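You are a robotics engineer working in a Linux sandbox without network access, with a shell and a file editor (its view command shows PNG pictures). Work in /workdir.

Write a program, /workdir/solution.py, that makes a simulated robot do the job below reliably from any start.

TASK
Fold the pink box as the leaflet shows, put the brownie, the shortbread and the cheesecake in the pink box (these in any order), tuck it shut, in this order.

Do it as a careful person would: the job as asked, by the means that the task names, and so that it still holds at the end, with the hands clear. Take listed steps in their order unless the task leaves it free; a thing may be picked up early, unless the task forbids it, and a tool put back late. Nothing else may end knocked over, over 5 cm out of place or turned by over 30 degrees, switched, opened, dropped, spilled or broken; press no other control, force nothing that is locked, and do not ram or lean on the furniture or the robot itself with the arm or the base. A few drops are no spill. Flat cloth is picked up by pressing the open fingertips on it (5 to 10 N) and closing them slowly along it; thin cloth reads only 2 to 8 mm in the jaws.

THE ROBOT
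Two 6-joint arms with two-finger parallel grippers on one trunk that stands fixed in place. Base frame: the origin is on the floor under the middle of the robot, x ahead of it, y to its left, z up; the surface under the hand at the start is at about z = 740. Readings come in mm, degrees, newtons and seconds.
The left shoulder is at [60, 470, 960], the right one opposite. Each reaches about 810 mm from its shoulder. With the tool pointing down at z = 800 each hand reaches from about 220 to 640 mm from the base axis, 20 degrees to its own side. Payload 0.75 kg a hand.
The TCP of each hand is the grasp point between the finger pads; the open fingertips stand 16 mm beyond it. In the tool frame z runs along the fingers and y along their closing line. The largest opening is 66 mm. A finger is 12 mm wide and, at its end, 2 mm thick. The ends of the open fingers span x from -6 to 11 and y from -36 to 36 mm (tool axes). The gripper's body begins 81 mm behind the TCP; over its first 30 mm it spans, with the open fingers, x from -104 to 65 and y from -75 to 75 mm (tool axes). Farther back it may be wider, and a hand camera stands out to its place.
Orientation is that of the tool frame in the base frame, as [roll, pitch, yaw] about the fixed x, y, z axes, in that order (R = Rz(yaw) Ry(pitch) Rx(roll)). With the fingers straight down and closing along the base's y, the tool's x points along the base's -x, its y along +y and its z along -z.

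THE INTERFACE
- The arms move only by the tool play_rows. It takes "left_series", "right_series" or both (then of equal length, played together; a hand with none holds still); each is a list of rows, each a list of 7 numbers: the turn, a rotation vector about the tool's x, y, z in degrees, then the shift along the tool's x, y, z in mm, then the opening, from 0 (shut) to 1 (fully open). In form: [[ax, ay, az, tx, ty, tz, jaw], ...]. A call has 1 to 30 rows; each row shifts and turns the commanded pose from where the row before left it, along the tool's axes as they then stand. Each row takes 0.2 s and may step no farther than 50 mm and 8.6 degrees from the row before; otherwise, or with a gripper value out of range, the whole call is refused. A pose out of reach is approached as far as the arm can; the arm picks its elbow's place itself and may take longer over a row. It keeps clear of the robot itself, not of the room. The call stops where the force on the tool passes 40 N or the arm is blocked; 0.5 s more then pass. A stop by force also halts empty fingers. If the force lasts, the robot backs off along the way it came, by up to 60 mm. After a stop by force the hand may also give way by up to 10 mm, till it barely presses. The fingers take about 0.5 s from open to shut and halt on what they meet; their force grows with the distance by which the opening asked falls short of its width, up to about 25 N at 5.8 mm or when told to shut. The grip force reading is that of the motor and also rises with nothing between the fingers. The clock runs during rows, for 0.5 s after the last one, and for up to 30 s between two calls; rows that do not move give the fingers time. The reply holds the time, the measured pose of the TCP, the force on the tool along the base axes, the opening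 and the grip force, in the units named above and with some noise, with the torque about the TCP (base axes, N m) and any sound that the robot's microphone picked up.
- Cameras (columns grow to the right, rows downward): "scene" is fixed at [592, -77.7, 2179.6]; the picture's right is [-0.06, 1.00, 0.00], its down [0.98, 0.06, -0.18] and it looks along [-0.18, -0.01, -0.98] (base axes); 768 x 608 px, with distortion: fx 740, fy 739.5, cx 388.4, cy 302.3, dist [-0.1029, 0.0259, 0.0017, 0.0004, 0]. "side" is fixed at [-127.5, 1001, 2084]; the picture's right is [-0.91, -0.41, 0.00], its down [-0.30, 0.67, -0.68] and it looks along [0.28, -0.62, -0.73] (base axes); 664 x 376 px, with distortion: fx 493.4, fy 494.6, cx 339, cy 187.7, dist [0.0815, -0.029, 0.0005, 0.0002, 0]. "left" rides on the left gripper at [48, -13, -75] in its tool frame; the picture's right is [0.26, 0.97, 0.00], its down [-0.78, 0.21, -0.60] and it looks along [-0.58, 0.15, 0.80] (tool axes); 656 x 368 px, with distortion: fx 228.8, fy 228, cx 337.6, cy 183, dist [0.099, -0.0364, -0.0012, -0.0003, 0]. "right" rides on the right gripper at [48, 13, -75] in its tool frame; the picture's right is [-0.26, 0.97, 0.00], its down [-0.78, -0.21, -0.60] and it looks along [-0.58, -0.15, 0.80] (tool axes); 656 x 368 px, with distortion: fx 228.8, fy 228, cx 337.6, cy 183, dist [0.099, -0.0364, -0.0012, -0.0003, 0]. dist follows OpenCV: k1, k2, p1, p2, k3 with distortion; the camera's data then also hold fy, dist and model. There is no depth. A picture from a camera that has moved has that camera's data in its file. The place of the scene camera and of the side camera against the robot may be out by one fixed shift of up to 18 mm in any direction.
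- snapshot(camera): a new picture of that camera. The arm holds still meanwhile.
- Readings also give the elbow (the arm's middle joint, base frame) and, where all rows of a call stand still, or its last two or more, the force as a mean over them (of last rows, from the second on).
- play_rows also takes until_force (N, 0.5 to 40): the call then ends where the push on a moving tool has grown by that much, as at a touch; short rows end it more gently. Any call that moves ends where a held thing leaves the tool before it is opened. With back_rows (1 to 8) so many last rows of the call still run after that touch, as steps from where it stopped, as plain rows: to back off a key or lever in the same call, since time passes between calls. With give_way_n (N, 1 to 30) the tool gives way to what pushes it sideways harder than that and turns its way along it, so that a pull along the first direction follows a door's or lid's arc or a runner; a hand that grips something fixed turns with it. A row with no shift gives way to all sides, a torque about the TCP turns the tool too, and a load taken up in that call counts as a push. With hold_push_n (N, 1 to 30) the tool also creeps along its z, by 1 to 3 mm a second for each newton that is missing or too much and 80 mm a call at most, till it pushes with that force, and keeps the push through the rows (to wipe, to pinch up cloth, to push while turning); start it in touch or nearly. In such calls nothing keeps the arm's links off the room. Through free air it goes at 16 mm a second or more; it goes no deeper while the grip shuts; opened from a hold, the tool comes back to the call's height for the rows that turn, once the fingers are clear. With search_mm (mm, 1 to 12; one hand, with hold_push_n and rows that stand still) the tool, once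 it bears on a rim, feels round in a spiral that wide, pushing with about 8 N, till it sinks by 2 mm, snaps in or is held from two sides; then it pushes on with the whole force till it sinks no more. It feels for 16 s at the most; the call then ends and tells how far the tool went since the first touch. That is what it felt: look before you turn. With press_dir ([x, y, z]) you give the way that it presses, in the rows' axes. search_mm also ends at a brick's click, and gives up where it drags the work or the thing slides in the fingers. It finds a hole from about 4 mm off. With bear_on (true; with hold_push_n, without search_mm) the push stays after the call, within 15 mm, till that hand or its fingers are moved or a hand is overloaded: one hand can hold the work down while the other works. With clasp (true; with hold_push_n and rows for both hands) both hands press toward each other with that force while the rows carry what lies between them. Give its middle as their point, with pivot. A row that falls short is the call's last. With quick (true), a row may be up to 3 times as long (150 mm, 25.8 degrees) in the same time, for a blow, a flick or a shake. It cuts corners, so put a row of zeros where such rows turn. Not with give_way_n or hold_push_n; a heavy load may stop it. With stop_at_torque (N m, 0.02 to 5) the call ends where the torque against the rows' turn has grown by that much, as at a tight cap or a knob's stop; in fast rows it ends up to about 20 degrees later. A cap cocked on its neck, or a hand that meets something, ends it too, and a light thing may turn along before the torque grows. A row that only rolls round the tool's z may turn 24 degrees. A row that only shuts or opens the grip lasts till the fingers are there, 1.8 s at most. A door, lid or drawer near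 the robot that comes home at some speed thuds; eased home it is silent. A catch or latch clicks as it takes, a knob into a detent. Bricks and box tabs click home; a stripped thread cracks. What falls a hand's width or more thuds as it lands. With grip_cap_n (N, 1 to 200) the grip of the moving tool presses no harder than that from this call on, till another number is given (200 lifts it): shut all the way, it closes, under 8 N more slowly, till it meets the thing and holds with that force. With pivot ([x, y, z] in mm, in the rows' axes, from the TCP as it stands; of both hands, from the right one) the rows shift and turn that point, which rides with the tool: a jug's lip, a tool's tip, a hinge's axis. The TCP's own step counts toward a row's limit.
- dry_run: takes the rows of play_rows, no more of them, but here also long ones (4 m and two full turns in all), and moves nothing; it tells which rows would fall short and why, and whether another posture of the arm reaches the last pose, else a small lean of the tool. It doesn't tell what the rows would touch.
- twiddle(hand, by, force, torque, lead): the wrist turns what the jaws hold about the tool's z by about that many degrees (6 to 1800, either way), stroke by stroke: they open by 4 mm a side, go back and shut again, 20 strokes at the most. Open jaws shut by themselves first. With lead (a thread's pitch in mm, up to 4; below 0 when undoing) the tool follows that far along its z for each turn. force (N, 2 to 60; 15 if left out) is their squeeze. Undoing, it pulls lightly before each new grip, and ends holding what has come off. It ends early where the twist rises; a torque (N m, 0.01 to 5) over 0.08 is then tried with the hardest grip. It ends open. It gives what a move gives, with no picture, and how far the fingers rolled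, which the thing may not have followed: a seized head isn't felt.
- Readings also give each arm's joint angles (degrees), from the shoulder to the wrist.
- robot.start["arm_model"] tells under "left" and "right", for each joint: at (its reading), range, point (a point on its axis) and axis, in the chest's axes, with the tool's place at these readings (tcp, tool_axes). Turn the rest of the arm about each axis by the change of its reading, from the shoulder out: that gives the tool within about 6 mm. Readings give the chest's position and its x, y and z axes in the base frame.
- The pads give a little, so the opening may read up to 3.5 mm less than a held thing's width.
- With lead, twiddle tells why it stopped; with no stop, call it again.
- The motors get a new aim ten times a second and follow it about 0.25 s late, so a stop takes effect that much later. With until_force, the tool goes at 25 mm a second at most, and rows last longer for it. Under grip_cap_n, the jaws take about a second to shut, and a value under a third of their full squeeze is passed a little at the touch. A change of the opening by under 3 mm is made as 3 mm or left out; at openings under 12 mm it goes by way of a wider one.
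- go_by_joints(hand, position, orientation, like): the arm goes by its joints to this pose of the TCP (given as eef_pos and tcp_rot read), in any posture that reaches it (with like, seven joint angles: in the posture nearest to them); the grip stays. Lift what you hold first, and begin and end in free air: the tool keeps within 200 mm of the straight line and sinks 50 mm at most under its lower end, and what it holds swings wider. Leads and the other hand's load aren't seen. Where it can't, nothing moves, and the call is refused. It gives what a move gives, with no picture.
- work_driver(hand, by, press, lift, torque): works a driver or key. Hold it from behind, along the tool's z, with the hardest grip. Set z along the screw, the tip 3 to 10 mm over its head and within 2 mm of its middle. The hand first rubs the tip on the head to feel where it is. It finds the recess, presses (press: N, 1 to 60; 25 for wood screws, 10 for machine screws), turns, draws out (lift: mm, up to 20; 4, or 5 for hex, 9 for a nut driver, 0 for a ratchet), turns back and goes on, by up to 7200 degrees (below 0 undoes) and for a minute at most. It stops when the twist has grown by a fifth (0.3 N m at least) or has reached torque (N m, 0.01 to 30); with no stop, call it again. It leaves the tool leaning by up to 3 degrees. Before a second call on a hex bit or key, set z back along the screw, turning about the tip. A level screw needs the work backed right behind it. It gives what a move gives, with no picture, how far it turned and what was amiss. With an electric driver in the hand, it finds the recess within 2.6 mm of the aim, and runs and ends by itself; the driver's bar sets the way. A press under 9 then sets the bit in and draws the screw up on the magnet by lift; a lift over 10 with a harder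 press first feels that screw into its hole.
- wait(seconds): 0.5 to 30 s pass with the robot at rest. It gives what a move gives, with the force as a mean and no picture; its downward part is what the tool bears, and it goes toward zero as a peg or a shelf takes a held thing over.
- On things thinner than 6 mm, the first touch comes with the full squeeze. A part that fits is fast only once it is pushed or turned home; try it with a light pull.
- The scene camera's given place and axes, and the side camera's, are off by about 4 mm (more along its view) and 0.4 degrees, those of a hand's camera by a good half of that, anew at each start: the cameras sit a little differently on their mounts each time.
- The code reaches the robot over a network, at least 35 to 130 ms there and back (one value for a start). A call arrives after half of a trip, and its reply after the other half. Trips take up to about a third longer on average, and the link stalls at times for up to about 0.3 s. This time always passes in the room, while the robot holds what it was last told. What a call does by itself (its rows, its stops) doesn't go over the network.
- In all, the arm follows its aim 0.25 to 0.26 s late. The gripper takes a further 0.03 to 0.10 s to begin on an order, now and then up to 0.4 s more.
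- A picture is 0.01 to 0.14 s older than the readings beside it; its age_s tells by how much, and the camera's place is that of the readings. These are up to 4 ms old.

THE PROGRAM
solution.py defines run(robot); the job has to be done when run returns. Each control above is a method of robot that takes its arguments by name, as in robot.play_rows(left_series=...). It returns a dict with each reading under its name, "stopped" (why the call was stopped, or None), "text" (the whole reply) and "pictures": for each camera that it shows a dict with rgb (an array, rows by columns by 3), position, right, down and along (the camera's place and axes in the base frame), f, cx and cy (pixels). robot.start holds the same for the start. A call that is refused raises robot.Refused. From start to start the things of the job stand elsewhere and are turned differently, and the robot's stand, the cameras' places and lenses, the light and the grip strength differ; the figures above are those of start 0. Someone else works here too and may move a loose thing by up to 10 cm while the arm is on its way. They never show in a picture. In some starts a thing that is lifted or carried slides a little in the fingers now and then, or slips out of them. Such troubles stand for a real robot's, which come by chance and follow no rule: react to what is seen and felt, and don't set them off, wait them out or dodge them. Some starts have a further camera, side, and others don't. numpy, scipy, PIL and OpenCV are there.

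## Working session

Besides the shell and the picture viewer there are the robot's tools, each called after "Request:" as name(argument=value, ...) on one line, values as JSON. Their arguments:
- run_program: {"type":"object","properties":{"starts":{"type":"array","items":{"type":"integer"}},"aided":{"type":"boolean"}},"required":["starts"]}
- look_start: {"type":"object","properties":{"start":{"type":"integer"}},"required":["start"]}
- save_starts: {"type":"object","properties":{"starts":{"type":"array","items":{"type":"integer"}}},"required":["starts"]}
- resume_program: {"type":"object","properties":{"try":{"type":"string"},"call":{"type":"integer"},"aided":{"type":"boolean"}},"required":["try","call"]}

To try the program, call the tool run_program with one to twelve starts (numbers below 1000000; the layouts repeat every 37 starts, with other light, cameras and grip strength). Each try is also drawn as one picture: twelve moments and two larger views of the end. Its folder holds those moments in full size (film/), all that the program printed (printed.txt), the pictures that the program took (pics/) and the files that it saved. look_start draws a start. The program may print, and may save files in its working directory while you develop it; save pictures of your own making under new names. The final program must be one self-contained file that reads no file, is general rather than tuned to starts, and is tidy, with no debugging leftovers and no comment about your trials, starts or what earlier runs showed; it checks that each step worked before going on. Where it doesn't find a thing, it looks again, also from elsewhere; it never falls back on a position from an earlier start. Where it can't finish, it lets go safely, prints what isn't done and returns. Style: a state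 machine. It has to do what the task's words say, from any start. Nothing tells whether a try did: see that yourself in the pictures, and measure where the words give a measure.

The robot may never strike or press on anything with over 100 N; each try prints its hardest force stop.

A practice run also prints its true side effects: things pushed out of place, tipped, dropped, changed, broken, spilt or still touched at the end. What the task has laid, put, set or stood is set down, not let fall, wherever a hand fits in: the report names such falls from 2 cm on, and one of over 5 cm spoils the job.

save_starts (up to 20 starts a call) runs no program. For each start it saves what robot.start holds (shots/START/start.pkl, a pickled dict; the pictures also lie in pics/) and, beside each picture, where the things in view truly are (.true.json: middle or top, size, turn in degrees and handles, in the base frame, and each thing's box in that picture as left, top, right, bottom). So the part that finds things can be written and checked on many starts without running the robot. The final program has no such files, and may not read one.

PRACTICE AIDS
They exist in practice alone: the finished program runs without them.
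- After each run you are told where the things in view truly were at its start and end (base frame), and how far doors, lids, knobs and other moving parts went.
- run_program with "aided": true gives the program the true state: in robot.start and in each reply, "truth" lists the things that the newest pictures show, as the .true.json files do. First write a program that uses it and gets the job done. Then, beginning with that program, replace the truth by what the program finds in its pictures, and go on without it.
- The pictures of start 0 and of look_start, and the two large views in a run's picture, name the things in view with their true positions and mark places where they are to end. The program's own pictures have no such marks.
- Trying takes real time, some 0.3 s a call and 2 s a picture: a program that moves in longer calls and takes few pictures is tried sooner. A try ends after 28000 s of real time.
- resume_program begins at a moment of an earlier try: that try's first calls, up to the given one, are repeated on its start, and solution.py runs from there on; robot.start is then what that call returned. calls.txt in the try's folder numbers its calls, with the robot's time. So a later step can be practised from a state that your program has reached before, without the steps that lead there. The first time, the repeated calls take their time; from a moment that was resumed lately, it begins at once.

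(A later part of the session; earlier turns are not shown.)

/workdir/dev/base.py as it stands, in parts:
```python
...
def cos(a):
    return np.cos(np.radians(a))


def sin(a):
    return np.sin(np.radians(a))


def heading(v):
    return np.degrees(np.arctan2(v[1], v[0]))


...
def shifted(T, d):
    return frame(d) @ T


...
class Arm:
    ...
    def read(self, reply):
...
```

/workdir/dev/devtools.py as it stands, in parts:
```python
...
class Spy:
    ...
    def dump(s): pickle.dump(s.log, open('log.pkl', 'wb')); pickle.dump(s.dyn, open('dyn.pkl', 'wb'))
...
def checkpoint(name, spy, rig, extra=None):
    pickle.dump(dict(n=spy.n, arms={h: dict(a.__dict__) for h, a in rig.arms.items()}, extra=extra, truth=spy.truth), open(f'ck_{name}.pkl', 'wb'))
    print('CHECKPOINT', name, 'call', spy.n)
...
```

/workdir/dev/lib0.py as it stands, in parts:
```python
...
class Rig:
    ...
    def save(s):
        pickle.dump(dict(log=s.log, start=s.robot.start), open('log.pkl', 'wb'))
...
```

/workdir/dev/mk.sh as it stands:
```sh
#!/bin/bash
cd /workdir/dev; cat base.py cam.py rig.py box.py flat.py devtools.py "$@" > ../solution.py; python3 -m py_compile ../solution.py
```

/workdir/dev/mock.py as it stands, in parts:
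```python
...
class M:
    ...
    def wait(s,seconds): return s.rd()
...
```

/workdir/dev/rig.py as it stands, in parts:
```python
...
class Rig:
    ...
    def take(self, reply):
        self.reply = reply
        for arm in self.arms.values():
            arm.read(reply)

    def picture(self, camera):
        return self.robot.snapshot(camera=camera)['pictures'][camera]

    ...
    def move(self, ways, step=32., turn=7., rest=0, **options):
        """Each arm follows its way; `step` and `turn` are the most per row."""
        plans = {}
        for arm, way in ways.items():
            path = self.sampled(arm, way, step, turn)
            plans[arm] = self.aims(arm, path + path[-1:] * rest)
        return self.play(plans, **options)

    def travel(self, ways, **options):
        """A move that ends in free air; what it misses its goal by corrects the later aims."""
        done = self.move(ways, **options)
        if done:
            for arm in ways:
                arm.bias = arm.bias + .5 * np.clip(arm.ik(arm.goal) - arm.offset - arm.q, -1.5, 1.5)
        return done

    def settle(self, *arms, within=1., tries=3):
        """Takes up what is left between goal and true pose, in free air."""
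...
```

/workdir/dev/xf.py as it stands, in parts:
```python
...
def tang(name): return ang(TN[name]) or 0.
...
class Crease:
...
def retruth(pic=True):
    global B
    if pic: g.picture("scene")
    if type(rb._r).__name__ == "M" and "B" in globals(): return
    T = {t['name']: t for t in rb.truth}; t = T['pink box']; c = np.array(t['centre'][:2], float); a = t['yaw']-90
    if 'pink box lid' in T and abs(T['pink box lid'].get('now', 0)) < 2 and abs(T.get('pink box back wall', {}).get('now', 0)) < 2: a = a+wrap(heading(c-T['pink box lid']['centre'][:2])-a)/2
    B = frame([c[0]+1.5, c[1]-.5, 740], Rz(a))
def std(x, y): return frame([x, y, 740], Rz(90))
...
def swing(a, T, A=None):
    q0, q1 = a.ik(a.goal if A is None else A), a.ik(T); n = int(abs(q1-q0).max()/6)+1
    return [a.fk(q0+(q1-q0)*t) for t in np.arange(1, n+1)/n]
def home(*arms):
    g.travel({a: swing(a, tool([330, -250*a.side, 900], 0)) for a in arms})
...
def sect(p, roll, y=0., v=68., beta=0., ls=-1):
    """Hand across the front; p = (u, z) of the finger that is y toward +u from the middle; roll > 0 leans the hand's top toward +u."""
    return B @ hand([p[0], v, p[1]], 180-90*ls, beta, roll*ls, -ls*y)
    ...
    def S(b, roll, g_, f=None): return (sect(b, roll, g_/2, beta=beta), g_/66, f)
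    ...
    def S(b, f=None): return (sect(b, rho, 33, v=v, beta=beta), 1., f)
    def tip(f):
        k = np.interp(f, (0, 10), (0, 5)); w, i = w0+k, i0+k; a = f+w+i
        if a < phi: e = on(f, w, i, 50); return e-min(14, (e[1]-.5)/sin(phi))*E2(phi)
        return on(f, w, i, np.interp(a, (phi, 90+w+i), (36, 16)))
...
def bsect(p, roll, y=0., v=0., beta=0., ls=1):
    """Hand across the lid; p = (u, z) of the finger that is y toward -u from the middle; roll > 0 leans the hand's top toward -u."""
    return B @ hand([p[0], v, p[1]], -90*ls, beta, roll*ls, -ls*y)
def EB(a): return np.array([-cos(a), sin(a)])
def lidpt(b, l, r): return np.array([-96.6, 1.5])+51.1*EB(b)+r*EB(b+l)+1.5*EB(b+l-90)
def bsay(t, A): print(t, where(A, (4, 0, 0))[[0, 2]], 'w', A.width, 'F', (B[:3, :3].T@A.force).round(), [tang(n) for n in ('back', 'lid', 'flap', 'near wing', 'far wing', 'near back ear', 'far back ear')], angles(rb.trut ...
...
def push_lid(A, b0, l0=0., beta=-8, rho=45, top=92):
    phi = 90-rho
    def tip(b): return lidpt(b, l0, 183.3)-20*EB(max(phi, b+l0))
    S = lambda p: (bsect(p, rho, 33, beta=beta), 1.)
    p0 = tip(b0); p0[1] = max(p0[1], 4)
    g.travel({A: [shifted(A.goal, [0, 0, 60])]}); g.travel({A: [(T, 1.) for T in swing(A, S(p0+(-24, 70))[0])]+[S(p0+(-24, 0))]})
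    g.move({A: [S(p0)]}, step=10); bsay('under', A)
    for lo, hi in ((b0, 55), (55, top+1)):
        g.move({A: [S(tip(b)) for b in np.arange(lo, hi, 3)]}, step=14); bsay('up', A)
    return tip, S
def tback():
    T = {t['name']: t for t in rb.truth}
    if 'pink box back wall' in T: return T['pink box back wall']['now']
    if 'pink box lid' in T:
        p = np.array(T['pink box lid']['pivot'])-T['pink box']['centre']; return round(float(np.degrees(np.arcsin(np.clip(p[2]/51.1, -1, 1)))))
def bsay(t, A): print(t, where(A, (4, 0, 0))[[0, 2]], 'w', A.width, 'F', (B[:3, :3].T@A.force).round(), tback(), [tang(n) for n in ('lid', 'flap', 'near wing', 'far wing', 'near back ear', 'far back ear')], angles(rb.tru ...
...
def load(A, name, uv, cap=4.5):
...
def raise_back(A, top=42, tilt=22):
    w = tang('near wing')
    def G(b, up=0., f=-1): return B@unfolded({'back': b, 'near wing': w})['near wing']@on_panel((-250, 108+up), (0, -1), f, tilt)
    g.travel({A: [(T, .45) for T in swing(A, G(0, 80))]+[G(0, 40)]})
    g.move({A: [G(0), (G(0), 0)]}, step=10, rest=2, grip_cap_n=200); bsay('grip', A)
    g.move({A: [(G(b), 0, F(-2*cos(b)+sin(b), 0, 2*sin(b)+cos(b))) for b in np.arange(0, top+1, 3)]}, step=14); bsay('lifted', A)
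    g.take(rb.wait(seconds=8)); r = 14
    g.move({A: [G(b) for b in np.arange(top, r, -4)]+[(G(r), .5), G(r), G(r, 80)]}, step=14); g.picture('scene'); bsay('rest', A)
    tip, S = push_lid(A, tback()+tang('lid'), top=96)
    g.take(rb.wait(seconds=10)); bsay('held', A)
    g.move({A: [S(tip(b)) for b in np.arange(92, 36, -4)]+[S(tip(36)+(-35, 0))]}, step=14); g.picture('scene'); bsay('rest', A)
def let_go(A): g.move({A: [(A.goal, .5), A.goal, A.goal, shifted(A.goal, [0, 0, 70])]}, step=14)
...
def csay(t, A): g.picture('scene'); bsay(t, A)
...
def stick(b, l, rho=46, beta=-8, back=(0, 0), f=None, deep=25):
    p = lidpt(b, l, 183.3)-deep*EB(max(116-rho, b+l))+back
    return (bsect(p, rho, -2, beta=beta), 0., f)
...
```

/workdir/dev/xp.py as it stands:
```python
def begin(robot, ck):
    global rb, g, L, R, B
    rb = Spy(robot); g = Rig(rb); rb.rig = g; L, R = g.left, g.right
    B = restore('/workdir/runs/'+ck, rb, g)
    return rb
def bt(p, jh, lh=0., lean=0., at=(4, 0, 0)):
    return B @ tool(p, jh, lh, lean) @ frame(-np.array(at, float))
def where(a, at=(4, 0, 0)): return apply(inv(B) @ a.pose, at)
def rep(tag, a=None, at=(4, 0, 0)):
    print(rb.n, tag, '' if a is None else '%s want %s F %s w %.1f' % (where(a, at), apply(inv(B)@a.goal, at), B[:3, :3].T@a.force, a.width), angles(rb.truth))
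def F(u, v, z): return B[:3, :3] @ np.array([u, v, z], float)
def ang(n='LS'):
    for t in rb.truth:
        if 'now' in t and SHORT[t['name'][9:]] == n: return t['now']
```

```bash
cd /workdir; cut -c1-200 runs/069_start23/printed.txt | head -20; cut -c1-200 runs/070_start23/printed.txt;  cut -c1-200 runs/071_start23/printed.txt
```

```text
pin w 65.3 a 83.0 F [-2.  3. 20.]; down w 20.8 a 149.5 F [-4. 11. 21.]; held w 20.5 a 149.9 F [-4. 10. 20.]; 434 crushed  FW=90 WT=77 IW=104 LS=89 RS=89 lf=90 rb=91 FL=82 RW=90 | [404, -12, 742] y176 
pin w 65.9 a 79.0 F [-2.  4. 20.]; down w 22.1 a 151.8 F [-0. -5. 10.]; held w 21.6 a 152.7 F [-0. -6. 11.]; 441 crushed  FW=90 WT=76 IW=104 LS=89 RS=89 lb=103 lf=90 FL=82 LW=91 | [402, -12, 742] y175
pin w 65.8 a 82.3 F [ 0. -0. 13.]; down w 13.9 a 161.5 F [-11.   7.  18.]; held w 13.8 a 161.8 F [-10.   5.  16.]; 448 crushed  FW=90 WT=76 IW=104 LS=89 RS=89 lb=103 lf=90 FL=97 LW=91 RW=90 | [404, -1
450 done  FW=90 WT=76 IW=104 LS=89 RS=89 lb=103 lf=90 rb=90 FL=97 RW=90 | [404, -10, 741] y175 t0
CHECKPOINT e call 450
grip [-250.6   22.4] w 1.9 F [ 0. -0.  3.] -0.0 [0.0, 97.0, 88.7, 0.0, 90.5, 0.0]  [403, -10, 741] y175 t0;
lifted [-203.8  116.7] w 1.8 F [-8.  4.  0.] 31.5 [10.3, 97.0, 90.0, 0.0, 90.5, 0.0]  [403, -12, 743] y176 t1;
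rest [-221.6  136.9] w 32.8 F [-2. -0. -3.] 8 [-2.5, 97.0, 89.6, 0.0, 90.5, 102.8]  [404, -11, 741] y176 t0;
under [-293.1   30.7] w 65.8 F [-1.  3.  2.] 7.0 [-2.5, 97.0, 89.6, 91.2, 0.0, 0.0]  [404, -11, 741] y176 t0;
up [-206.   192.9] w 65.9 F [-2.  1. -4.] 43 [11.2, 97.0, 89.6, 91.2, 0.0, 102.8]  [404, -11, 742] y176 t0;
up [-65.1 234.2] w 65.8 F [-4.  4. -0.] 78 [11.0, 97.0, 89.6, 91.2, 0.0, 102.8]  [404, -11, 742] y176 t0;
held [-63.3 235.7] w 65.8 F [-4.  4.  0.] 86 [9.4, 97.0, 89.6, 91.2, 0.0, 102.8]  [404, -12, 741] y176 t0;
rest [-286.4  147.1] w 65.8 F [ 1. -1.  2.] 36 [-0.7, 96.7, 89.6, 91.2, 0.0, 102.8]  [404, -12, 741] y176 t0;
free [-342.2  146.2] w 65.8 F [1. 1. 2.] 34.9 [-0.8, 96.7, 89.6, 91.2, 0.0, 0.0]  [369, 47, 741] y-180 t0;
CHECKPOINT l call 469
cheesecake w 36.5 2.8; w 36.5; [-38.5 -37.5  14. ]
shortbread w 34.9 2.6; w 34.9; [-36.5  34.5  12. ]
   !! 494 ['stopped in row 7 (left hand): the held thing left the tool; the commanded pose is now the measured one']
brownie w 43.5 2.6; w 43.5; [25.5  2.5 14. ]
loaded [-340.  144.] w 65.8 F [ 1. -0.  0.] 34.1 [-1.4, 96.7, 89.6, 91.2, 0.0, 0.0]  [369, 44, 741] y-180 t0;
horn [92.  39.2] w 22.6 F [ 1.  1. -4.] 35 [-1.4, 96.6, 89.6, 91.2, 0.0, 97.7]  [369, 44, 741] y-180 t0;
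up [-107.3  207.8] w 0.0 F [-4.  5. -1.] 83.4 [5.9, 96.6, 89.6, 91.2, 0.0, 0.0]  [370, 44, 741] y-180 t0;
l 25 [-46.5 196.8] w 0.0 F [-5.  5.  0.] 90.5 [19.7, 96.6, 89.6, 91.1, 0.0, 0.0]  [370, 44, 741] y-180 t0;
CHECKPOINT m25 call 514
l 40 [ -9.9 176.4] w 0.0 F [-7.  6.  0.] 90.5 [35.4, 96.6, 89.5, 91.1, 0.0, 0.0]  [370, 44, 741] y-180 t0;
l 50 [ 14.  155.8] w 0.0 F [-7.  5.  1.] 90.5 [47.4, 96.6, 89.5, 91.1, 0.0, 0.0]  [370, 44, 741] y-180 t0;
l 60 [ 30.6 135. ] w 0.0 F [-8.  6.  1.] 90.5 [57.7, 96.6, 89.5, 91.1, 0.0, 0.0]  [370, 44, 741] y-180 t0;
CHECKPOINT m60 call 520
l 68 [ 40.7 116.5] w 0.0 F [-7.  5.  1.] 90.5 [65.7, 96.6, 89.5, 91.1, 0.0, 0.0]  [370, 44, 741] y-180 t0;
l 74 [ 47.6 102.6] w 0.0 F [-10.   7.   4.] 90.5 [71.5, 96.7, 89.5, 91.1, 0.0, 0.0]  [370, 44, 741] y-180 t0;
l 80 [51.2 85.8] w 0.0 F [-8.  5.  2.] 90.5 [78.1, 107.1, 89.5, 91.1, 0.0, 0.0]  [370, 44, 741] y-180 t0;
CHECKPOINT n call 526
l 83 [53.8 77.7] w 0.0 F [-7.  5.  4.] 90.5 [81.2, 109.7, 89.5, 91.1, 0.0, 0.0]  [370, 44, 741] y-180 t0;
L out [54.2 76.7] w 0.0 F [-6.  5.  2.] 90.5 [81.7, 97.0, 89.5, 91.1, 0.0, 0.0]  [370, 44, 741] y-179 t0;
l 87 [55.3 64.2] w 0.0 F [-6.  5.  3.] 90.5 [86.4, 96.9, 89.5, 91.1, 0.0, 0.0]  [370, 44, 741] y-179 t0;
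l 90 [56.  52.2] w 0.0 F [-2.  3.  3.] 90.5 [90.9, 96.8, 89.5, 91.1, 0.0, 0.0]  [370, 43, 741] y-179 t0;
l 92 [56.1 49.6] w 0.0 F [-2.  2. 10.] 90.5 [91.7, 97.2, 89.5, 91.1, 0.0, 0.0]  [370, 44, 741] y-179 t0;
held [56.2 49.5] w 0.0 F [-3.  0.  9.] 90.5 [91.7, 97.9, 89.5, 91.1, 0.0, 0.0]  [370, 44, 741] y-179 t0;
CHECKPOINT p call 539
off [ 44.9 103.4] w 0.0 F [ 6. -6. -3.] 86.0 [75.9, 96.9, 89.5, 91.1, 0.0, 0.0]  [370, 44, 741] y-179 t0;
later [ 43.8 106.2] w 0.0 F [ 3. -2. -3.] 85.6 [75.1, 96.9, 89.5, 91.1, 0.0, 0.0]  [370, 44, 741] y-179 t0;
home [-293.   164.6] w 0.0 F [ 3. -4. -1.] 82.0 [60.3, 96.8, 89.5, 91.1, 89.1, 0.0]  [370, 44, 741] y-179 t0;
```

```bash
cd /workdir/dev; cat >> xf.py <<'EOF'
def raise_back(A, top=96, beta=-8):
    fl = tang('flap')
    def G(b, r=24, f=None):
        phi = np.interp(b, (40, top), (fl, fl-26))
        return bsect(lidpt(b, 0, 183.3)-1.5*EB(b-90)+r*EB(b+phi), 90-b-phi, beta=beta)
    T = lambda b: F(-1.5*cos(b)+sin(b), 0, 1.5*sin(b)+cos(b))
    g.travel({A: [(P, .45) for P in swing(A, G(0, 95))]+[G(0, 60)]})
    g.move({A: [G(0), (G(0), 0)]}, step=10, rest=2, grip_cap_n=200); bsay('grip', A)
    for lo, hi in ((0, 30), (30, 60), (60, 80), (80, top+1)):
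        g.move({A: [(G(b), 0, T(b)) for b in np.arange(lo, hi, 3)]}, step=14); csay('lifted', A)
    g.take(rb.wait(seconds=10)); bsay('held', A)
    g.move({A: [G(b) for b in np.arange(top, 36, -4)]+[(G(36), .5), G(36), G(36), G(36, 90)]}, step=14); csay('rest', A)
EOF
cat > f21.py <<'EOF'
def run(robot):
    global B
    begin(robot, '073_start23/ck_e.pkl')
    try:
        g.picture('scene')
        raise_back(R)
        B = std(370, 50); g.move({L: [sect((93.3, 30), 0, v=0, beta=10)]}, step=14)
        let_go(L); home(L); retruth(); bsay('free', R)
        checkpoint('l', rb, g, B)
        if tang('flap') < 50: return
        load(L, 'cheesecake', (-42, -36), 4); load(L, 'shortbread', (-42, 36), 4); load(L, 'brownie', (23, 0), 4)
        home(L); retruth(); bsay('loaded', R)
        checkpoint('k', rb, g, B)
    finally: rb.dump()
EOF
cd ..; dev/mk.sh xp.py xf.py f21.py; python3 dev/mock.py
```

```text
Traceback (most recent call last):
  File "/workdir/dev/mock.py", line 30, in <module>
    with contextlib.redirect_stdout(f): runpy.run_path('/workdir/solution.py')['run'](M())
                                        ~~~~~~~~~~~~~~~~~~~~~~~~~~~~~~~~~~~~~~~~~~~~~^^^^^
  File "/workdir/solution.py", line 855, in run
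    raise_back(R)
    ~~~~~~~~~~^^^
  File "/workdir/solution.py", line 847, in raise_back
    g.move({A: [(G(b), 0, T(b)) for b in np.arange(lo, hi, 3)]}, step=14); csay('lifted', A)
    ~~~~~~^^^^^^^^^^^^^^^^^^^^^^^^^^^^^^^^^^^^^^^^^^^^^^^^^^^^^^^^^^^^^^^
  File "/workdir/solution.py", line 297, in move
    plans[arm] = self.aims(arm, path + path[-1:] * rest)
                 ~~~~~~~~~^^^^^^^^^^^^^^^^^^^^^^^^^^^^^^
  File "/workdir/solution.py", line 242, in aims
    raise Trouble('the %s arm cannot reach %s' % (arm.name, np.round(T[:3, 3])))
<run_path>.Trouble: the right arm cannot reach [ 406. -167.  985.]
```

```bash
cd /workdir/dev; python3 - <<'EOF'
s=open('xf.py').read()
i=s.rindex('def raise_back(A, top=96')
s=s[:i]
s=s.replace("S(p0+(-24, 70))[0])]+[S(p0+(-24, 0))]","S(p0+(-46, 70))[0])]+[S(p0+(-46, 0))]").replace("S(tip(36)+(-35, 0))]}, step=14); g.picture('scene'); bsay('rest', A)","S(tip(36)+(-35, -15))]}, step=14); g.picture('scene'); bsay('rest', A)")
open('xf.py','w').write(s)
EOF
cd ..; dev/mk.sh xp.py xf.py f21.py; python3 dev/mock.py
```

```text
mock ok
```

Request:
resume_program(try="073_start23", call=421, aided=true)

```text
start 23: the program ran to its end; ended at 1291 s after 55 calls; force stops 1, the hardest at 40 N; side effects: shortbread broken; picture: runs/074_start23/film.png
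truly, at the start (base frame, mm): pink box middle [396.0, -62.0, 741.0], turned 178.0 degrees; brownie middle [436.0, 206.0, 751.0], turned -148.0 degrees; pink box inside top [396.0, -64.0, 743.0], turned 178.0 degrees; shortbread middle [308.0, 267.0, 749.0], turned -5.0 degrees; cheesecake middle [529.0, 270.0, 751.0], turned 179.0 degrees; pink box right side middle [279.0, -57.0, 741.0], turned to 0.0 degrees (shut 90.0, open 0.0); pink box front wall middle [401.0, 60.0, 741.0], turned to -0.0 degrees (shut 90.0, open 0.0); pink box back wall middle [391.0, -184.0, 741.0], turned to -0.0 degrees (shut 90.0, open 0.0); pink box right front ear middle [284.0, 65.0, 741.0], turned to -0.0 degrees (shut 90.0, open 0.0); pink box right back ear middle [274.0, -179.0, 741.0], turned to 0.0 degrees (shut 90.0, open 0.0); pink box wall top middle [402.0, 89.0, 741.0], turned to -0.0 degrees (shut 90.0, open 0.0); pink box left side middle [513.0, -67.0, 741.0], turned to 0.0 degrees (shut 90.0, open 0.0); pink box inner wall middle [404.0, 117.0, 741.0], turned to 0.0 degrees (shut 90.0, open 0.0); pink box left front ear middle [518.0, 55.0, 741.0], turned to -0.0 degrees (shut 90.0, open 0.0); pink box left back ear middle [508.0, -189.0, 741.0], turned to 0.0 degrees (shut 90.0, open 0.0); pink box lid middle [386.0, -301.0, 741.0], turned to 0.0 degrees (shut 90.0, open 0.0)
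truly, at the end (base frame, mm): pink box middle [368.0, 46.0, 741.0], turned -179.0 degrees; brownie middle [367.0, 70.0, 754.0], turned -89.0 degrees; pink box inside top [368.0, 45.0, 743.0], turned -179.0 degrees; shortbread middle [331.0, 2.0, 752.0], turned 1.0 degrees; cheesecake middle [404.0, 8.0, 754.0], turned -179.0 degrees; pink box lid flap middle [373.0, -260.0, 871.0], turned to 56.2 degrees (shut 90.0, open 0.0); pink box lid middle [372.0, -176.0, 808.0], turned to -2.4 degrees (shut 90.0, open 0.0); pink box left lid wing middle [458.0, -169.0, 828.0], turned to 91.6 degrees (shut 90.0, open 0.0); pink box wall top middle [366.0, 140.0, 793.0], turned to 74.4 degrees (shut 90.0, open 0.0); pink box right lid wing middle [284.0, -172.0, 828.0], turned to 89.2 degrees (shut 90.0, open 0.0); pink box right front ear middle [303.0, 139.0, 768.0], turned to 89.6 degrees (shut 90.0, open 0.0); pink box front wall middle [366.0, 143.0, 767.0], turned to 89.7 degrees (shut 90.0, open 0.0); pink box inner wall middle [366.0, 136.0, 769.0], turned to 104.5 degrees (shut 90.0, open 0.0); pink box left front ear middle [429.0, 141.0, 768.0], turned to 89.6 degrees (shut 90.0, open 0.0); pink box right side middle [276.0, 45.0, 767.0], turned to 88.8 degrees (shut 90.0, open 0.0); pink box back wall middle [370.0, -72.0, 754.0], turned to 29.4 degrees (shut 90.0, open 0.0)
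truly, parts that move: pink box right side turns from 90 (shut) to 0 (open) degrees: 0 at the start, 0 to 89.4 on the way, 88.8 at the end; pink box front wall turns from 90 (shut) to 0 (open) degrees: -0 at the start, -0 to 90.5 on the way, 89.7 at the end; pink box back wall turns from 90 (shut) to 0 (open) degrees: -0 at the start, -0.4 to 85.6 on the way, 29.4 at the end; pink box right front ear turns from 90 (shut) to 0 (open) degrees: -0 at the start, -0 to 89.6 on the way, 89.6 at the end; pink box right back ear turns from 90 (shut) to 0 (open) degrees: 0 at the start, 0 to 151 on the way, 89.8 at the end; pink box wall top turns from 90 (shut) to 0 (open) degrees: -0 at the start, -0 to 80.4 on the way, 74.4 at the end; pink box left side turns from 90 (shut) to 0 (open) degrees: 0 at the start, 0 to 88.8 on the way, 88.6 at the end; pink box inner wall turns from 90 (shut) to 0 (open) degrees: 0 at the start, 0 to 104.6 on the way, 104.5 at the end
grip [-249.    22.3] w 1.8 F [ 1. -1.  4.] 0.0 [0.0, 63.7, 89.3, 0.0, 89.9, 0.0]  [402, -8, 741] y-179 t0;
lifted [-203.2  120.7] w 1.9 F [-7.  6.  0.] 30.0 [11.0, 63.7, 89.9, 0.0, 89.9, 0.0]  [403, -10, 745] y-178 t2;
rest [-224.3  140.1] w 32.8 F [-1.  0. -3.] 7 [-2.7, 63.7, 89.2, 0.0, 89.9, 90.5]  [403, -9, 741] y-178 t0;
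under [-290.2   27.3] w 65.9 F [ 0. -3. -1.] 6.1 [-2.7, 63.7, 89.2, 91.6, 0.0, 0.0]  [402, -9, 741] y-178 t0;
up [-210.8  191.4] w 65.9 F [-1. -1. -4.] 43 [11.2, 63.7, 89.2, 91.6, 0.0, 90.5]  [402, -9, 743] y-178 t1;
up [-64.1 235.1] w 65.9 F [-5.  5. -1.] 83.9 [11.3, 63.6, 89.2, 91.6, 0.0, 0.0]  [403, -9, 742] y-178 t0;
held [-63. 236.] w 65.9 F [-3.  4. -0.] 85.6 [9.5, 63.6, 89.2, 91.6, 0.0, 0.0]  [403, -8, 742] y-178 t0;
rest [-284.   131.5] w 65.9 F [ 1. -2.  3.] 36 [-0.6, 63.5, 89.2, 91.6, 0.0, 90.5]  [403, -8, 741] y-178 t0;
free [-342.9  130.2] w 65.9 F [ 0. -0.  2.] 29.4 [-2.4, 56.2, 89.2, 91.6, 0.0, 0.0]  [368, 48, 741] y-179 t0;
CHECKPOINT l call 441
cheesecake w 35.5 3.7; w 35.5; [-39.1 -32.8  14. ]
   !! 457 ['stopped in row 7 (left hand): the held thing left the tool; the commanded pose is now the measured one']
shortbread w 33.3 1.9;    !! 459 ['stopped in row 3 (left hand): the held thing left the tool; the commanded pose is now the measured one']
w 33.0; [-44.8  39.3  12. ]
   !! 469 ['stopped in row 7 (left hand): the held thing left the tool; the commanded pose is now the measured one']
brownie w 43.7 3.3; w 43.7; [22.5  2.1 14. ]
loaded [-342.1  128.3] w 65.9 F [-0. -1. -1.] 29.4 [-2.4, 56.2, 89.2, 91.6, 0.0, 90.4]  [368, 46, 741] y-179 t0;
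CHECKPOINT k call 476
```

```bash
cd /workdir/dev; cat >> xf.py <<'EOF'
def lidxy(b, l, f, r):
    """Point of the flap's outer face, r from its crease."""
    return np.array([-96.6, 1.5])+51.1*EB(b)+183.3*EB(b+l)+r*EB(b+l+f)+1.5*EB(b+l+f-90)
def fstick(p, f=None, roll=45, beta=10): return (sect(p, roll, 2, v=0, beta=beta), 0., f)
def rstick(p, f=None, roll=30, beta=-8): return (bsect(p, roll, -2, beta=beta), 0., f)
def lower_lid(A, H):
    b0 = tback()+tang('lid')
    g.travel({H: [(T, 0.) for T in swing(H, fstick((125, 60))[0])]+[fstick((108, 30))]}); g.settle(H)
    g.move({H: [fstick((100, 28))]}, step=4)
    g.travel({A: [shifted(A.goal, [0, -30, 0])]}); g.travel({A: [(T, 0.) for T in swing(A, stick(b0, 0, back=(-30, 0))[0])]})
    g.move({A: [stick(b, 0) for b in np.arange(b0-2, 89, 3)]}, step=12); csay('up', A)
    S = lambda l: stick(88, l, rho=np.interp(l, (40, 80), (46, 40)))
    g.move({A: [S(l) for l in np.arange(0, 61, 2)]}, step=10); csay('l 60', A)
    g.move({H: [fstick((110, 32)), fstick((165, 70))]}, step=10)
    g.move({A: [S(l) for l in np.arange(60, 83, 2)]}, step=10); g.take(rb.wait(seconds=10)); csay('l 82', A)
    g.move({A: [S(l) for l in np.arange(80, 44, -3)]}, step=10); csay('off', A)
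def tuck(A, H, r=25, top=110):
    b, l, f = tback(), tang('lid'), tang('flap')
    g.travel({H: [(T, 0.) for T in swing(H, rstick((-150, 150))[0])]+[rstick((-125, 50))]}); g.settle(H)
    g.move({H: [rstick((-99, 43))]}, step=4); csay('braced', H); b = tback(); l = tang('lid')
    p0 = lidxy(b, l, f, r)
    g.travel({A: [(T, 0.) for T in swing(A, fstick(p0+(25, 40))[0])]+[fstick(p0+(5, 10))]}); g.settle(A)
    way = [(np.interp(t, (0, .5), (b, 89)), l+(74-l)*t, f+(top-f)*t**1.5) for t in np.arange(0, 1.01, .1)]
    P = lambda b, l, f_: fstick(lidxy(b, l, f_, r), F(-.06*(f_-f), 0, 0))
    for part in (way[:4], way[4:8], way[8:], [(89, l_, top) for l_ in (76, 78, 80)], [(89, l_, top-3) for l_ in (81, 82)]):
        g.move({A: [P(*w) for w in part]}, step=6); csay('%s' % np.round(part[-1]), A)
    p = lidxy(89, 82, top-3, r)
    g.move({A: [fstick(p+(6, 0)), fstick(p+(30, 10)), fstick(p+(60, 50))]}, step=5); csay('L off', A)
def press_lid(A):
    P = lambda z, f=0: fstick((72, z), (0, 0, -f), roll=20)
    g.move({A: [P(130), P(95)]}); g.move({A: [P(58), P(54, 8)]}, step=4, rest=3); csay('pressed', A)
    g.take(rb.wait(seconds=10)); g.move({A: [P(60), P(110)]}, step=6); csay('off', A)
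EOF
cat > f22.py <<'EOF'
def run(robot):
    global B
    begin(robot, '074_start23/ck_k.pkl')
    try:
        retruth(); lower_lid(R, L); retruth()
        checkpoint('m', rb, g, B)
        tuck(L, R)
        checkpoint('n', rb, g, B)
        press_lid(L)
        g.move({R: [rstick((-125, 50)), rstick((-160, 130))]}, step=8); csay('R off', R)
        for k in range(3): g.take(rb.wait(seconds=20)); csay('later', R)
    finally: rb.dump()
EOF
cd ..; dev/mk.sh xp.py xf.py f22.py; python3 dev/mock.py
```

```text
Traceback (most recent call last):
  File "/workdir/dev/mock.py", line 30, in <module>
    with contextlib.redirect_stdout(f): runpy.run_path('/workdir/solution.py')['run'](M())
                                        ~~~~~~~~~~~~~~~~~~~~~~~~~~~~~~~~~~~~~~~~~~~~~^^^^^
  File "/workdir/solution.py", line 876, in run
    tuck(L, R)
    ~~~~^^^^^^
  File "/workdir/solution.py", line 859, in tuck
    g.travel({A: [(T, 0.) for T in swing(A, fstick(p0+(25, 40))[0])]+[fstick(p0+(5, 10))]}); g.settle(A)
                                   ~~~~~^^^^^^^^^^^^^^^^^^^^^^^^^^^
  File "/workdir/solution.py", line 588, in swing
    q0, q1 = a.ik(a.goal if A is None else A), a.ik(T); n = int(abs(q1-q0).max()/6)+1
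                                                                    ~~^~~
TypeError: unsupported operand type(s) for -: 'NoneType' and 'float'
```

```bash
cd /workdir/dev; sed -i "s/csay('braced', H); b = tback(); l = tang('lid')/csay('braced', H); b = max(70, tback()); l = max(35, tang('lid'))/" xf.py; cd ..; dev/mk.sh xp.py xf.py f22.py; python3 dev/mock.py
```

```text
mock ok
```

Request:
resume_program(try="074_start23", call=476, aided=true)

```text
start 23: the program ran to its end; ended at 1452 s after 56 calls; force stops 0; side effects: shortbread broken; picture: runs/075_start23/film.png
truly, at the start (base frame, mm): pink box middle [396.0, -62.0, 741.0], turned 178.0 degrees; brownie middle [436.0, 206.0, 751.0], turned -148.0 degrees; pink box inside top [396.0, -64.0, 743.0], turned 178.0 degrees; shortbread middle [308.0, 267.0, 749.0], turned -5.0 degrees; cheesecake middle [529.0, 270.0, 751.0], turned 179.0 degrees; pink box right side middle [279.0, -57.0, 741.0], turned to 0.0 degrees (shut 90.0, open 0.0); pink box front wall middle [401.0, 60.0, 741.0], turned to -0.0 degrees (shut 90.0, open 0.0); pink box back wall middle [391.0, -184.0, 741.0], turned to -0.0 degrees (shut 90.0, open 0.0); pink box right front ear middle [284.0, 65.0, 741.0], turned to -0.0 degrees (shut 90.0, open 0.0); pink box right back ear middle [274.0, -179.0, 741.0], turned to 0.0 degrees (shut 90.0, open 0.0); pink box wall top middle [402.0, 89.0, 741.0], turned to -0.0 degrees (shut 90.0, open 0.0); pink box left side middle [513.0, -67.0, 741.0], turned to 0.0 degrees (shut 90.0, open 0.0); pink box inner wall middle [404.0, 117.0, 741.0], turned to 0.0 degrees (shut 90.0, open 0.0); pink box left front ear middle [518.0, 55.0, 741.0], turned to -0.0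 degrees (shut 90.0, open 0.0); pink box left back ear middle [508.0, -189.0, 741.0], turned to 0.0 degrees (shut 90.0, open 0.0); pink box lid middle [386.0, -301.0, 741.0], turned to 0.0 degrees (shut 90.0, open 0.0)
truly, at the end (base frame, mm): pink box middle [369.0, 75.0, 741.0], turned -178.0 degrees; brownie middle [369.0, 99.0, 754.0], turned -88.0 degrees; pink box inside top [369.0, 74.0, 743.0], turned -178.0 degrees; shortbread middle [333.0, 30.0, 752.0], turned 2.0 degrees; cheesecake middle [406.0, 37.0, 754.0], turned -179.0 degrees; pink box lid middle [373.0, -38.0, 872.0], turned to 47.9 degrees (shut 90.0, open 0.0); pink box wall top middle [367.0, 169.0, 793.0], turned to 74.3 degrees (shut 90.0, open 0.0); pink box inner wall middle [367.0, 165.0, 769.0], turned to 104.6 degrees (shut 90.0, open 0.0); pink box front wall middle [367.0, 172.0, 767.0], turned to 89.7 degrees (shut 90.0, open 0.0); pink box right lid wing middle [285.0, -20.0, 872.0], turned to 89.1 degrees (shut 90.0, open 0.0); pink box left lid wing middle [459.0, -15.0, 872.0], turned to 91.5 degrees (shut 90.0, open 0.0); pink box left side middle [461.0, 78.0, 767.0], turned to 88.7 degrees (shut 90.0, open 0.0); pink box lid flap middle [372.0, -4.0, 971.0], turned to 56.2 degrees (shut 90.0, open 0.0); pink box back wall middle [373.0, -37.0, 762.0], turned to 51.5 degrees (shut 90.0, open 0.0); pink box right side middle [277.0, 72.0, 767.0], turned to 88.7 degrees (shut 90.0, open 0.0); pink box right back ear middle [309.0, -21.0, 768.0], turned to 88.0 degrees (shut 90.0, open 0.0)
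truly, parts that move: pink box right side turns from 90 (shut) to 0 (open) degrees: 0 at the start, 0 to 88.9 on the way, 88.7 at the end; pink box front wall turns from 90 (shut) to 0 (open) degrees: -0 at the start, -0 to 90.5 on the way, 89.7 at the end; pink box back wall turns from 90 (shut) to 0 (open) degrees: -0 at the start, -0 to 90.5 on the way, 51.5 at the end; pink box right front ear turns from 90 (shut) to 0 (open) degrees: -0 at the start, -0 to -0 on the way, -0 at the end; pink box right back ear turns from 90 (shut) to 0 (open) degrees: 0 at the start, 0 to 89.9 on the way, 88 at the end; pink box wall top turns from 90 (shut) to 0 (open) degrees: -0 at the start, -0 to 77 on the way, 74.3 at the end; pink box left side turns from 90 (shut) to 0 (open) degrees: 0 at the start, 0 to 88.8 on the way, 88.7 at the end; pink box inner wall turns from 90 (shut) to 0 (open) degrees: 0 at the start, 0 to 104.6 on the way, 104.6 at the end
up [-110.7  210. ] w 0.0 F [-4.  4. -0.] 82.7 [6.0, 56.2, 89.2, 91.5, 0.0, 0.0]  [368, 45, 741] y-179 t0;
l 60 [ 31.4 137.7] w 0.0 F [-7.  5. -0.] 90.5 [57.3, 56.2, 89.2, 91.5, 0.0, 0.0]  [368, 45, 741] y-179 t0;
l 82 [56.3 83.9] w 0.0 F [-3.  1.  2.] 90.5 [79.2, 56.2, 89.1, 91.5, 0.0, 0.0]  [368, 45, 741] y-179 t0;
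off [  9.4 160.9] w 0.0 F [ 7. -6. -0.] 79.8 [58.1, 56.2, 89.1, 91.5, 0.0, 0.0]  [368, 44, 741] y-179 t0;
CHECKPOINT m call 496
braced [-101.3   42.9] w 0.0 F [-5.  5.  4.] 53.5 [47.4, 0.0, 89.1, 91.5, 88.0, 88.9]  [369, 72, 741] y-178 t0;
[81. 55. 65.] [ 49.5 178. ] w 0.0 F [-1.  0.  2.] 53.4 [47.5, 56.2, 89.1, 91.5, 88.0, 88.9]  [369, 73, 741] y-178 t0;
[89. 66. 88.] [ 75.8 114.4] w 0.0 F [-0.  1.  2.] 53.4 [47.5, 0.0, 89.1, 91.5, 88.0, 88.9]  [369, 74, 741] y-178 t0;
[ 89.  74. 110.] [71.5 86.5] w 0.0 F [2. 4. 2.] 53.4 [47.5, 0.0, 89.1, 91.5, 88.0, 88.9]  [369, 74, 741] y-178 t0;
[ 89  80 110] [70.2 70.3] w 0.0 F [-1.  0.  2.] 53.4 [47.5, 0.0, 89.1, 0.0, 88.0, 88.9]  [369, 74, 741] y-178 t0;
[ 89  82 107] [72.7 64.2] w 0.0 F [-0. -1.  1.] 53.4 [47.5, 0.0, 89.1, 0.0, 88.0, 88.9]  [369, 74, 741] y-178 t0;
L off [137.8 113.5] w 0.0 F [-2. -4. -3.] 53.4 [47.5, 0.0, 89.1, 91.5, 88.0, 88.9]  [369, 74, 741] y-178 t0;
CHECKPOINT n call 518
pressed [71.7 48.4] w 0.0 F [-1. -0.  2.] 53.3 [47.5, 0.0, 89.1, 0.0, 88.0, 88.9]  [369, 75, 741] y-178 t0;
off [ 69.9 113. ] w 0.0 F [ 1.  0. -4.] 53.0 [47.8, 0.0, 89.1, 91.5, 88.0, 88.9]  [369, 75, 741] y-178 t0;
R off [-159.8  128.2] w 0.0 F [ 4. -6. -2.] 51.5 [47.9, 56.2, 89.1, 91.5, 0.0, 0.0]  [369, 75, 741] y-178 t0;
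later [-161.7  129.5] w 0.0 F [ 1. -3. -2.] 51.5 [47.9, 56.2, 89.1, 91.5, 0.0, 0.0]  [369, 75, 741] y-178 t0;
later [-162.2  130.3] w 0.0 F [ 1. -1. -0.] 51.5 [47.9, 56.2, 89.1, 91.5, 0.0, 0.0]  [369, 75, 741] y-178 t0;
later [-162.4  131.3] w 0.0 F [ 0. -1. -0.] 51.5 [47.9, 56.2, 89.1, 91.5, 0.0, 0.0]  [369, 75, 741] y-178 t0;
```

```bash
cd /workdir/dev; cat >> xf.py <<'EOF'
def corner(l, du=0., z=43., f=None, beta=-8):
    lo = np.array([-98.1+du, z]); hinge = lidpt(90, l, 0); d = EB(90+l); c = np.array([-98.1, z])-hinge
    s = c@d+np.sqrt((c@d)**2-c@c+66**2); up = hinge+s*d-np.array([-98.1, z])
    return (bsect(lo, min(50, heading(up)), 33, beta=beta), 1., f)
def tuck(A, H, r=25, top=110, l1=71):
    f = tang('flap') or 56
    g.travel({A: [(T, 0.) for T in swing(A, fstick((125, 60))[0])]+[fstick((108, 30))]}); g.settle(A)
    g.move({A: [fstick((100, 28))]}, step=4)
    g.travel({H: [(T, 1.) for T in swing(H, corner(0, -110, 90)[0])]+[corner(0, -85)]}); g.settle(H)
    g.move({H: [corner(0, -30)]}, step=8); csay('half', H)
    g.move({H: [corner(0)]}, step=6); csay('braced', H)
    g.move({H: [corner(l) for l in range(44, 59, 2)]}, step=6); csay('58', H)
    g.move({A: [fstick((110, 32)), fstick((165, 70))]}, step=10)
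    g.move({H: [corner(l) for l in range(58, l1+1, 1)]}, step=6); csay('l1', H)
    p0 = lidxy(90, l1, f, r)
    g.travel({A: [fstick(p0+(45, 15)), fstick(p0+(10, 8))]}); g.settle(A)
    P = lambda l, f_: fstick(lidxy(90, l, f_, r), F(-.06*(f_-f), 0, 0))
    g.move({A: [P(l1, f_) for f_ in np.arange(f, top+1, 5)]}, step=4, rest=2); csay('flap', A)
    for ls in ((73, 74, 75, 76, 77), (78, 79, 80, 81, 82)):
        g.move({A: [P(l, top) for l in ls], H: [corner(l) for l in ls]}, step=10); csay('l %d' % ls[-1], A)
    p = lidxy(90, 82, top, r)
    g.move({A: [fstick(p+(8, 0)), fstick(p+(30, 10)), fstick(p+(60, 50))]}, step=5); csay('L off', A)
EOF
cat > f22.py <<'EOF'
def run(robot):
    global B
    begin(robot, '075_start23/ck_n.pkl')
    try:
        g.move({R: [rstick((-125, 50)), rstick((-200, 130))]}, step=8); retruth()
        checkpoint('m', rb, g, B)
        tuck(L, R)
        checkpoint('n', rb, g, B)
        press_lid(L)
        g.move({R: [corner(82, -15, 55), corner(82, -40, 110)]}, step=8); csay('R off', R)
        for k in range(3): g.take(rb.wait(seconds=20)); csay('later', R)
    finally: rb.dump()
EOF
cd ..; dev/mk.sh xp.py xf.py f22.py; python3 dev/mock.py
```

```text
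Traceback (most recent call last):
  File "/workdir/dev/mock.py", line 30, in <module>
    with contextlib.redirect_stdout(f): runpy.run_path('/workdir/solution.py')['run'](M())
                                        ~~~~~~~~~~~~~~~~~~~~~~~~~~~~~~~~~~~~~~~~~~~~~^^^^^
  File "/workdir/solution.py", line 901, in run
    g.move({R: [corner(82, -15, 55), corner(82, -40, 110)]}, step=8); csay('R off', R)
    ~~~~~~^^^^^^^^^^^^^^^^^^^^^^^^^^^^^^^^^^^^^^^^^^^^^^^^^^^^^^^^^^
  File "/workdir/solution.py", line 297, in move
    plans[arm] = self.aims(arm, path + path[-1:] * rest)
                 ~~~~~~~~~^^^^^^^^^^^^^^^^^^^^^^^^^^^^^^
  File "/workdir/solution.py", line 242, in aims
    raise Trouble('the %s arm cannot reach %s' % (arm.name, np.round(T[:3, 3])))
<run_path>.Trouble: the right arm cannot reach [369. -57. 814.]
```

```bash
cd /workdir/dev; python3 - <<'EOF'
s=open('xf.py').read()
s=s.replace("def corner(l, du=0., z=43., f=None, beta=-8):\n    lo = np.array([-98.1+du, z]);","def corner(l, du=0., dz=0., f=None, beta=-8, z=43.):\n    lo = np.array([-98.1+du, z+dz]);").replace("corner(0, -110, 90)","corner(0, -110, 45)")
open('xf.py','w').write(s)
s=open('f22.py').read().replace("corner(82, -15, 55), corner(82, -40, 110)","corner(82, -10, 15), corner(82, -40, 70)")
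open('f22.py','w').write(s)
EOF
cd ..; dev/mk.sh xp.py xf.py f22.py; python3 dev/mock.py
```

```text
mock ok
```

Request:
resume_program(try="075_start23", call=518, aided=true)

```text
start 23: the program ran to its end; ended at 1492 s after 44 calls; force stops 0; side effects: shortbread broken; picture: runs/076_start23/film.png
truly, at the start (base frame, mm): pink box middle [396.0, -62.0, 741.0], turned 178.0 degrees; brownie middle [436.0, 206.0, 751.0], turned -148.0 degrees; pink box inside top [396.0, -64.0, 743.0], turned 178.0 degrees; shortbread middle [308.0, 267.0, 749.0], turned -5.0 degrees; cheesecake middle [529.0, 270.0, 751.0], turned 179.0 degrees; pink box right side middle [279.0, -57.0, 741.0], turned to 0.0 degrees (shut 90.0, open 0.0); pink box front wall middle [401.0, 60.0, 741.0], turned to -0.0 degrees (shut 90.0, open 0.0); pink box back wall middle [391.0, -184.0, 741.0], turned to -0.0 degrees (shut 90.0, open 0.0); pink box right front ear middle [284.0, 65.0, 741.0], turned to -0.0 degrees (shut 90.0, open 0.0); pink box right back ear middle [274.0, -179.0, 741.0], turned to 0.0 degrees (shut 90.0, open 0.0); pink box wall top middle [402.0, 89.0, 741.0], turned to -0.0 degrees (shut 90.0, open 0.0); pink box left side middle [513.0, -67.0, 741.0], turned to 0.0 degrees (shut 90.0, open 0.0); pink box inner wall middle [404.0, 117.0, 741.0], turned to 0.0 degrees (shut 90.0, open 0.0); pink box left front ear middle [518.0, 55.0, 741.0], turned to -0.0 degrees (shut 90.0, open 0.0); pink box left back ear middle [508.0, -189.0, 741.0], turned to 0.0 degrees (shut 90.0, open 0.0); pink box lid middle [386.0, -301.0, 741.0], turned to 0.0 degrees (shut 90.0, open 0.0)
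truly, at the end (base frame, mm): pink box middle [368.0, 73.0, 741.0], turned -177.0 degrees; brownie middle [367.0, 98.0, 754.0], turned -87.0 degrees; pink box inside top [368.0, 72.0, 743.0], turned -177.0 degrees; shortbread middle [332.0, 28.0, 752.0], turned 3.0 degrees; cheesecake middle [405.0, 36.0, 754.0], turned -178.0 degrees; pink box wall top middle [363.0, 167.0, 793.0], turned to 74.3 degrees (shut 90.0, open 0.0); pink box inner wall middle [364.0, 163.0, 769.0], turned to 104.6 degrees (shut 90.0, open 0.0); pink box front wall middle [363.0, 170.0, 767.0], turned to 89.7 degrees (shut 90.0, open 0.0); pink box lid flap middle [364.0, 159.0, 765.0], turned to 85.6 degrees (shut 90.0, open 0.0); pink box lid middle [368.0, 66.0, 789.0], turned to 94.3 degrees (shut 90.0, open 0.0); pink box back wall middle [373.0, -24.0, 767.0], turned to 87.8 degrees (shut 90.0, open 0.0); pink box right back ear middle [310.0, -23.0, 767.0], turned to 90.0 degrees (shut 90.0, open 0.0); pink box left back ear middle [436.0, -16.0, 767.0], turned to 90.1 degrees (shut 90.0, open 0.0); pink box left lid wing middle [455.0, 74.0, 769.0], turned to 91.2 degrees (shut 90.0, open 0.0); pink box left side middle [460.0, 78.0, 767.0], turned to 89.6 degrees (shut 90.0, open 0.0); pink box right lid wing middle [281.0, 65.0, 769.0], turned to 89.1 degrees (shut 90.0, open 0.0)
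truly, parts that move: pink box right side turns from 90 (shut) to 0 (open) degrees: 0 at the start, 0 to 88.8 on the way, 88.7 at the end; pink box front wall turns from 90 (shut) to 0 (open) degrees: -0 at the start, -0 to 89.7 on the way, 89.7 at the end; pink box back wall turns from 90 (shut) to 0 (open) degrees: -0 at the start, -0 to 89.5 on the way, 87.8 at the end; pink box right front ear turns from 90 (shut) to 0 (open) degrees: -0 at the start, -0 to 89.6 on the way, 89.6 at the end; pink box right back ear turns from 90 (shut) to 0 (open) degrees: 0 at the start, 0 to 91.1 on the way, 90 at the end; pink box wall top turns from 90 (shut) to 0 (open) degrees: -0 at the start, -0 to 74.4 on the way, 74.3 at the end; pink box left side turns from 90 (shut) to 0 (open) degrees: 0 at the start, 0 to 89.6 on the way, 89.6 at the end; pink box inner wall turns from 90 (shut) to 0 (open) degrees: 0 at the start, 0 to 104.6 on the way, 104.6 at the end
CHECKPOINT m call 520
half [-109.5   68.9] w 65.9 F [-4.  4.  1.] 70.5 [54.0, 0.0, 89.1, 91.5, 88.0, 88.9]  [370, 74, 741] y-178 t0;
braced [-81.5  68.5] w 65.9 F [-8.  6.  2.] 85.4 [53.6, 0.0, 89.1, 91.5, 89.2, 89.2]  [370, 74, 741] y-178 t0;
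58 [-76.7  65.5] w 65.9 F [-6.  4.  1.] 86.2 [62.0, 56.2, 0.0, 91.5, 89.3, 89.3]  [370, 74, 741] y-178 t0;
l1 [-71.3  61.1] w 65.9 F [-6.  5.  2.] 89.3 [70.0, 56.2, 89.1, 91.5, 89.6, 89.6]  [370, 74, 741] y-178 t0;
flap [81.4 87.8] w 0.0 F [7. 4. 4.] 85.9 [77.1, 98.3, 0.0, 91.5, 89.3, 89.3]  [370, 74, 741] y-178 t0;
l 77 [79.5 71.3] w 0.0 F [ 3. -2.  3.] 86.5 [81.7, 98.8, 0.0, 91.3, 89.3, 89.3]  [370, 69, 741] y-178 t0;
l 82 [81.5 54.7] w 0.0 F [ 4. -0.  3.] 87.2 [86.2, 94.5, 0.0, 91.3, 89.4, 89.4]  [370, 68, 741] y-177 t0;
L off [138.2 105.4] w 0.0 F [-3. -4. -3.] 87.0 [86.5, 90.8, 89.1, 91.3, 89.4, 89.4]  [369, 73, 741] y-177 t0;
CHECKPOINT n call 548
pressed [74.  48.4] w 0.0 F [ 0. -1.  5.] 88.6 [93.4, 86.6, 0.0, 91.2, 91.1, 91.1]  [368, 73, 741] y-177 t0;
off [ 72.1 107.3] w 0.0 F [-1. -1. -3.] 88.5 [93.6, 86.4, 89.1, 91.2, 90.9, 90.9]  [368, 73, 741] y-177 t0;
R off [-108.5  122.5] w 65.9 F [ 6. -6. -1.] 87.8 [94.3, 85.6, 0.0, 91.2, 90.0, 90.1]  [368, 73, 741] y-177 t0;
later [-110.5  124.2] w 65.9 F [ 3. -2. -1.] 87.8 [94.3, 85.6, 0.0, 91.2, 90.0, 90.1]  [368, 73, 741] y-177 t0;
later [-110.6  126.1] w 65.9 F [ 1. -1. -1.] 87.8 [94.3, 85.6, 0.0, 91.2, 90.0, 90.1]  [368, 73, 741] y-177 t0;
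later [-110.7  127.4] w 65.9 F [ 1. -2. -1.] 87.8 [94.3, 85.6, 0.0, 91.2, 90.0, 90.1]  [368, 73, 741] y-177 t0;
```

```bash
cd /workdir; python3 -c "
from PIL import Image
im=Image.open('runs/076_start23/film.png'); print(im.size); im.crop((0,400,1280,1000)).save('pics/t.png')"
```

```text
(1280, 1000)
```

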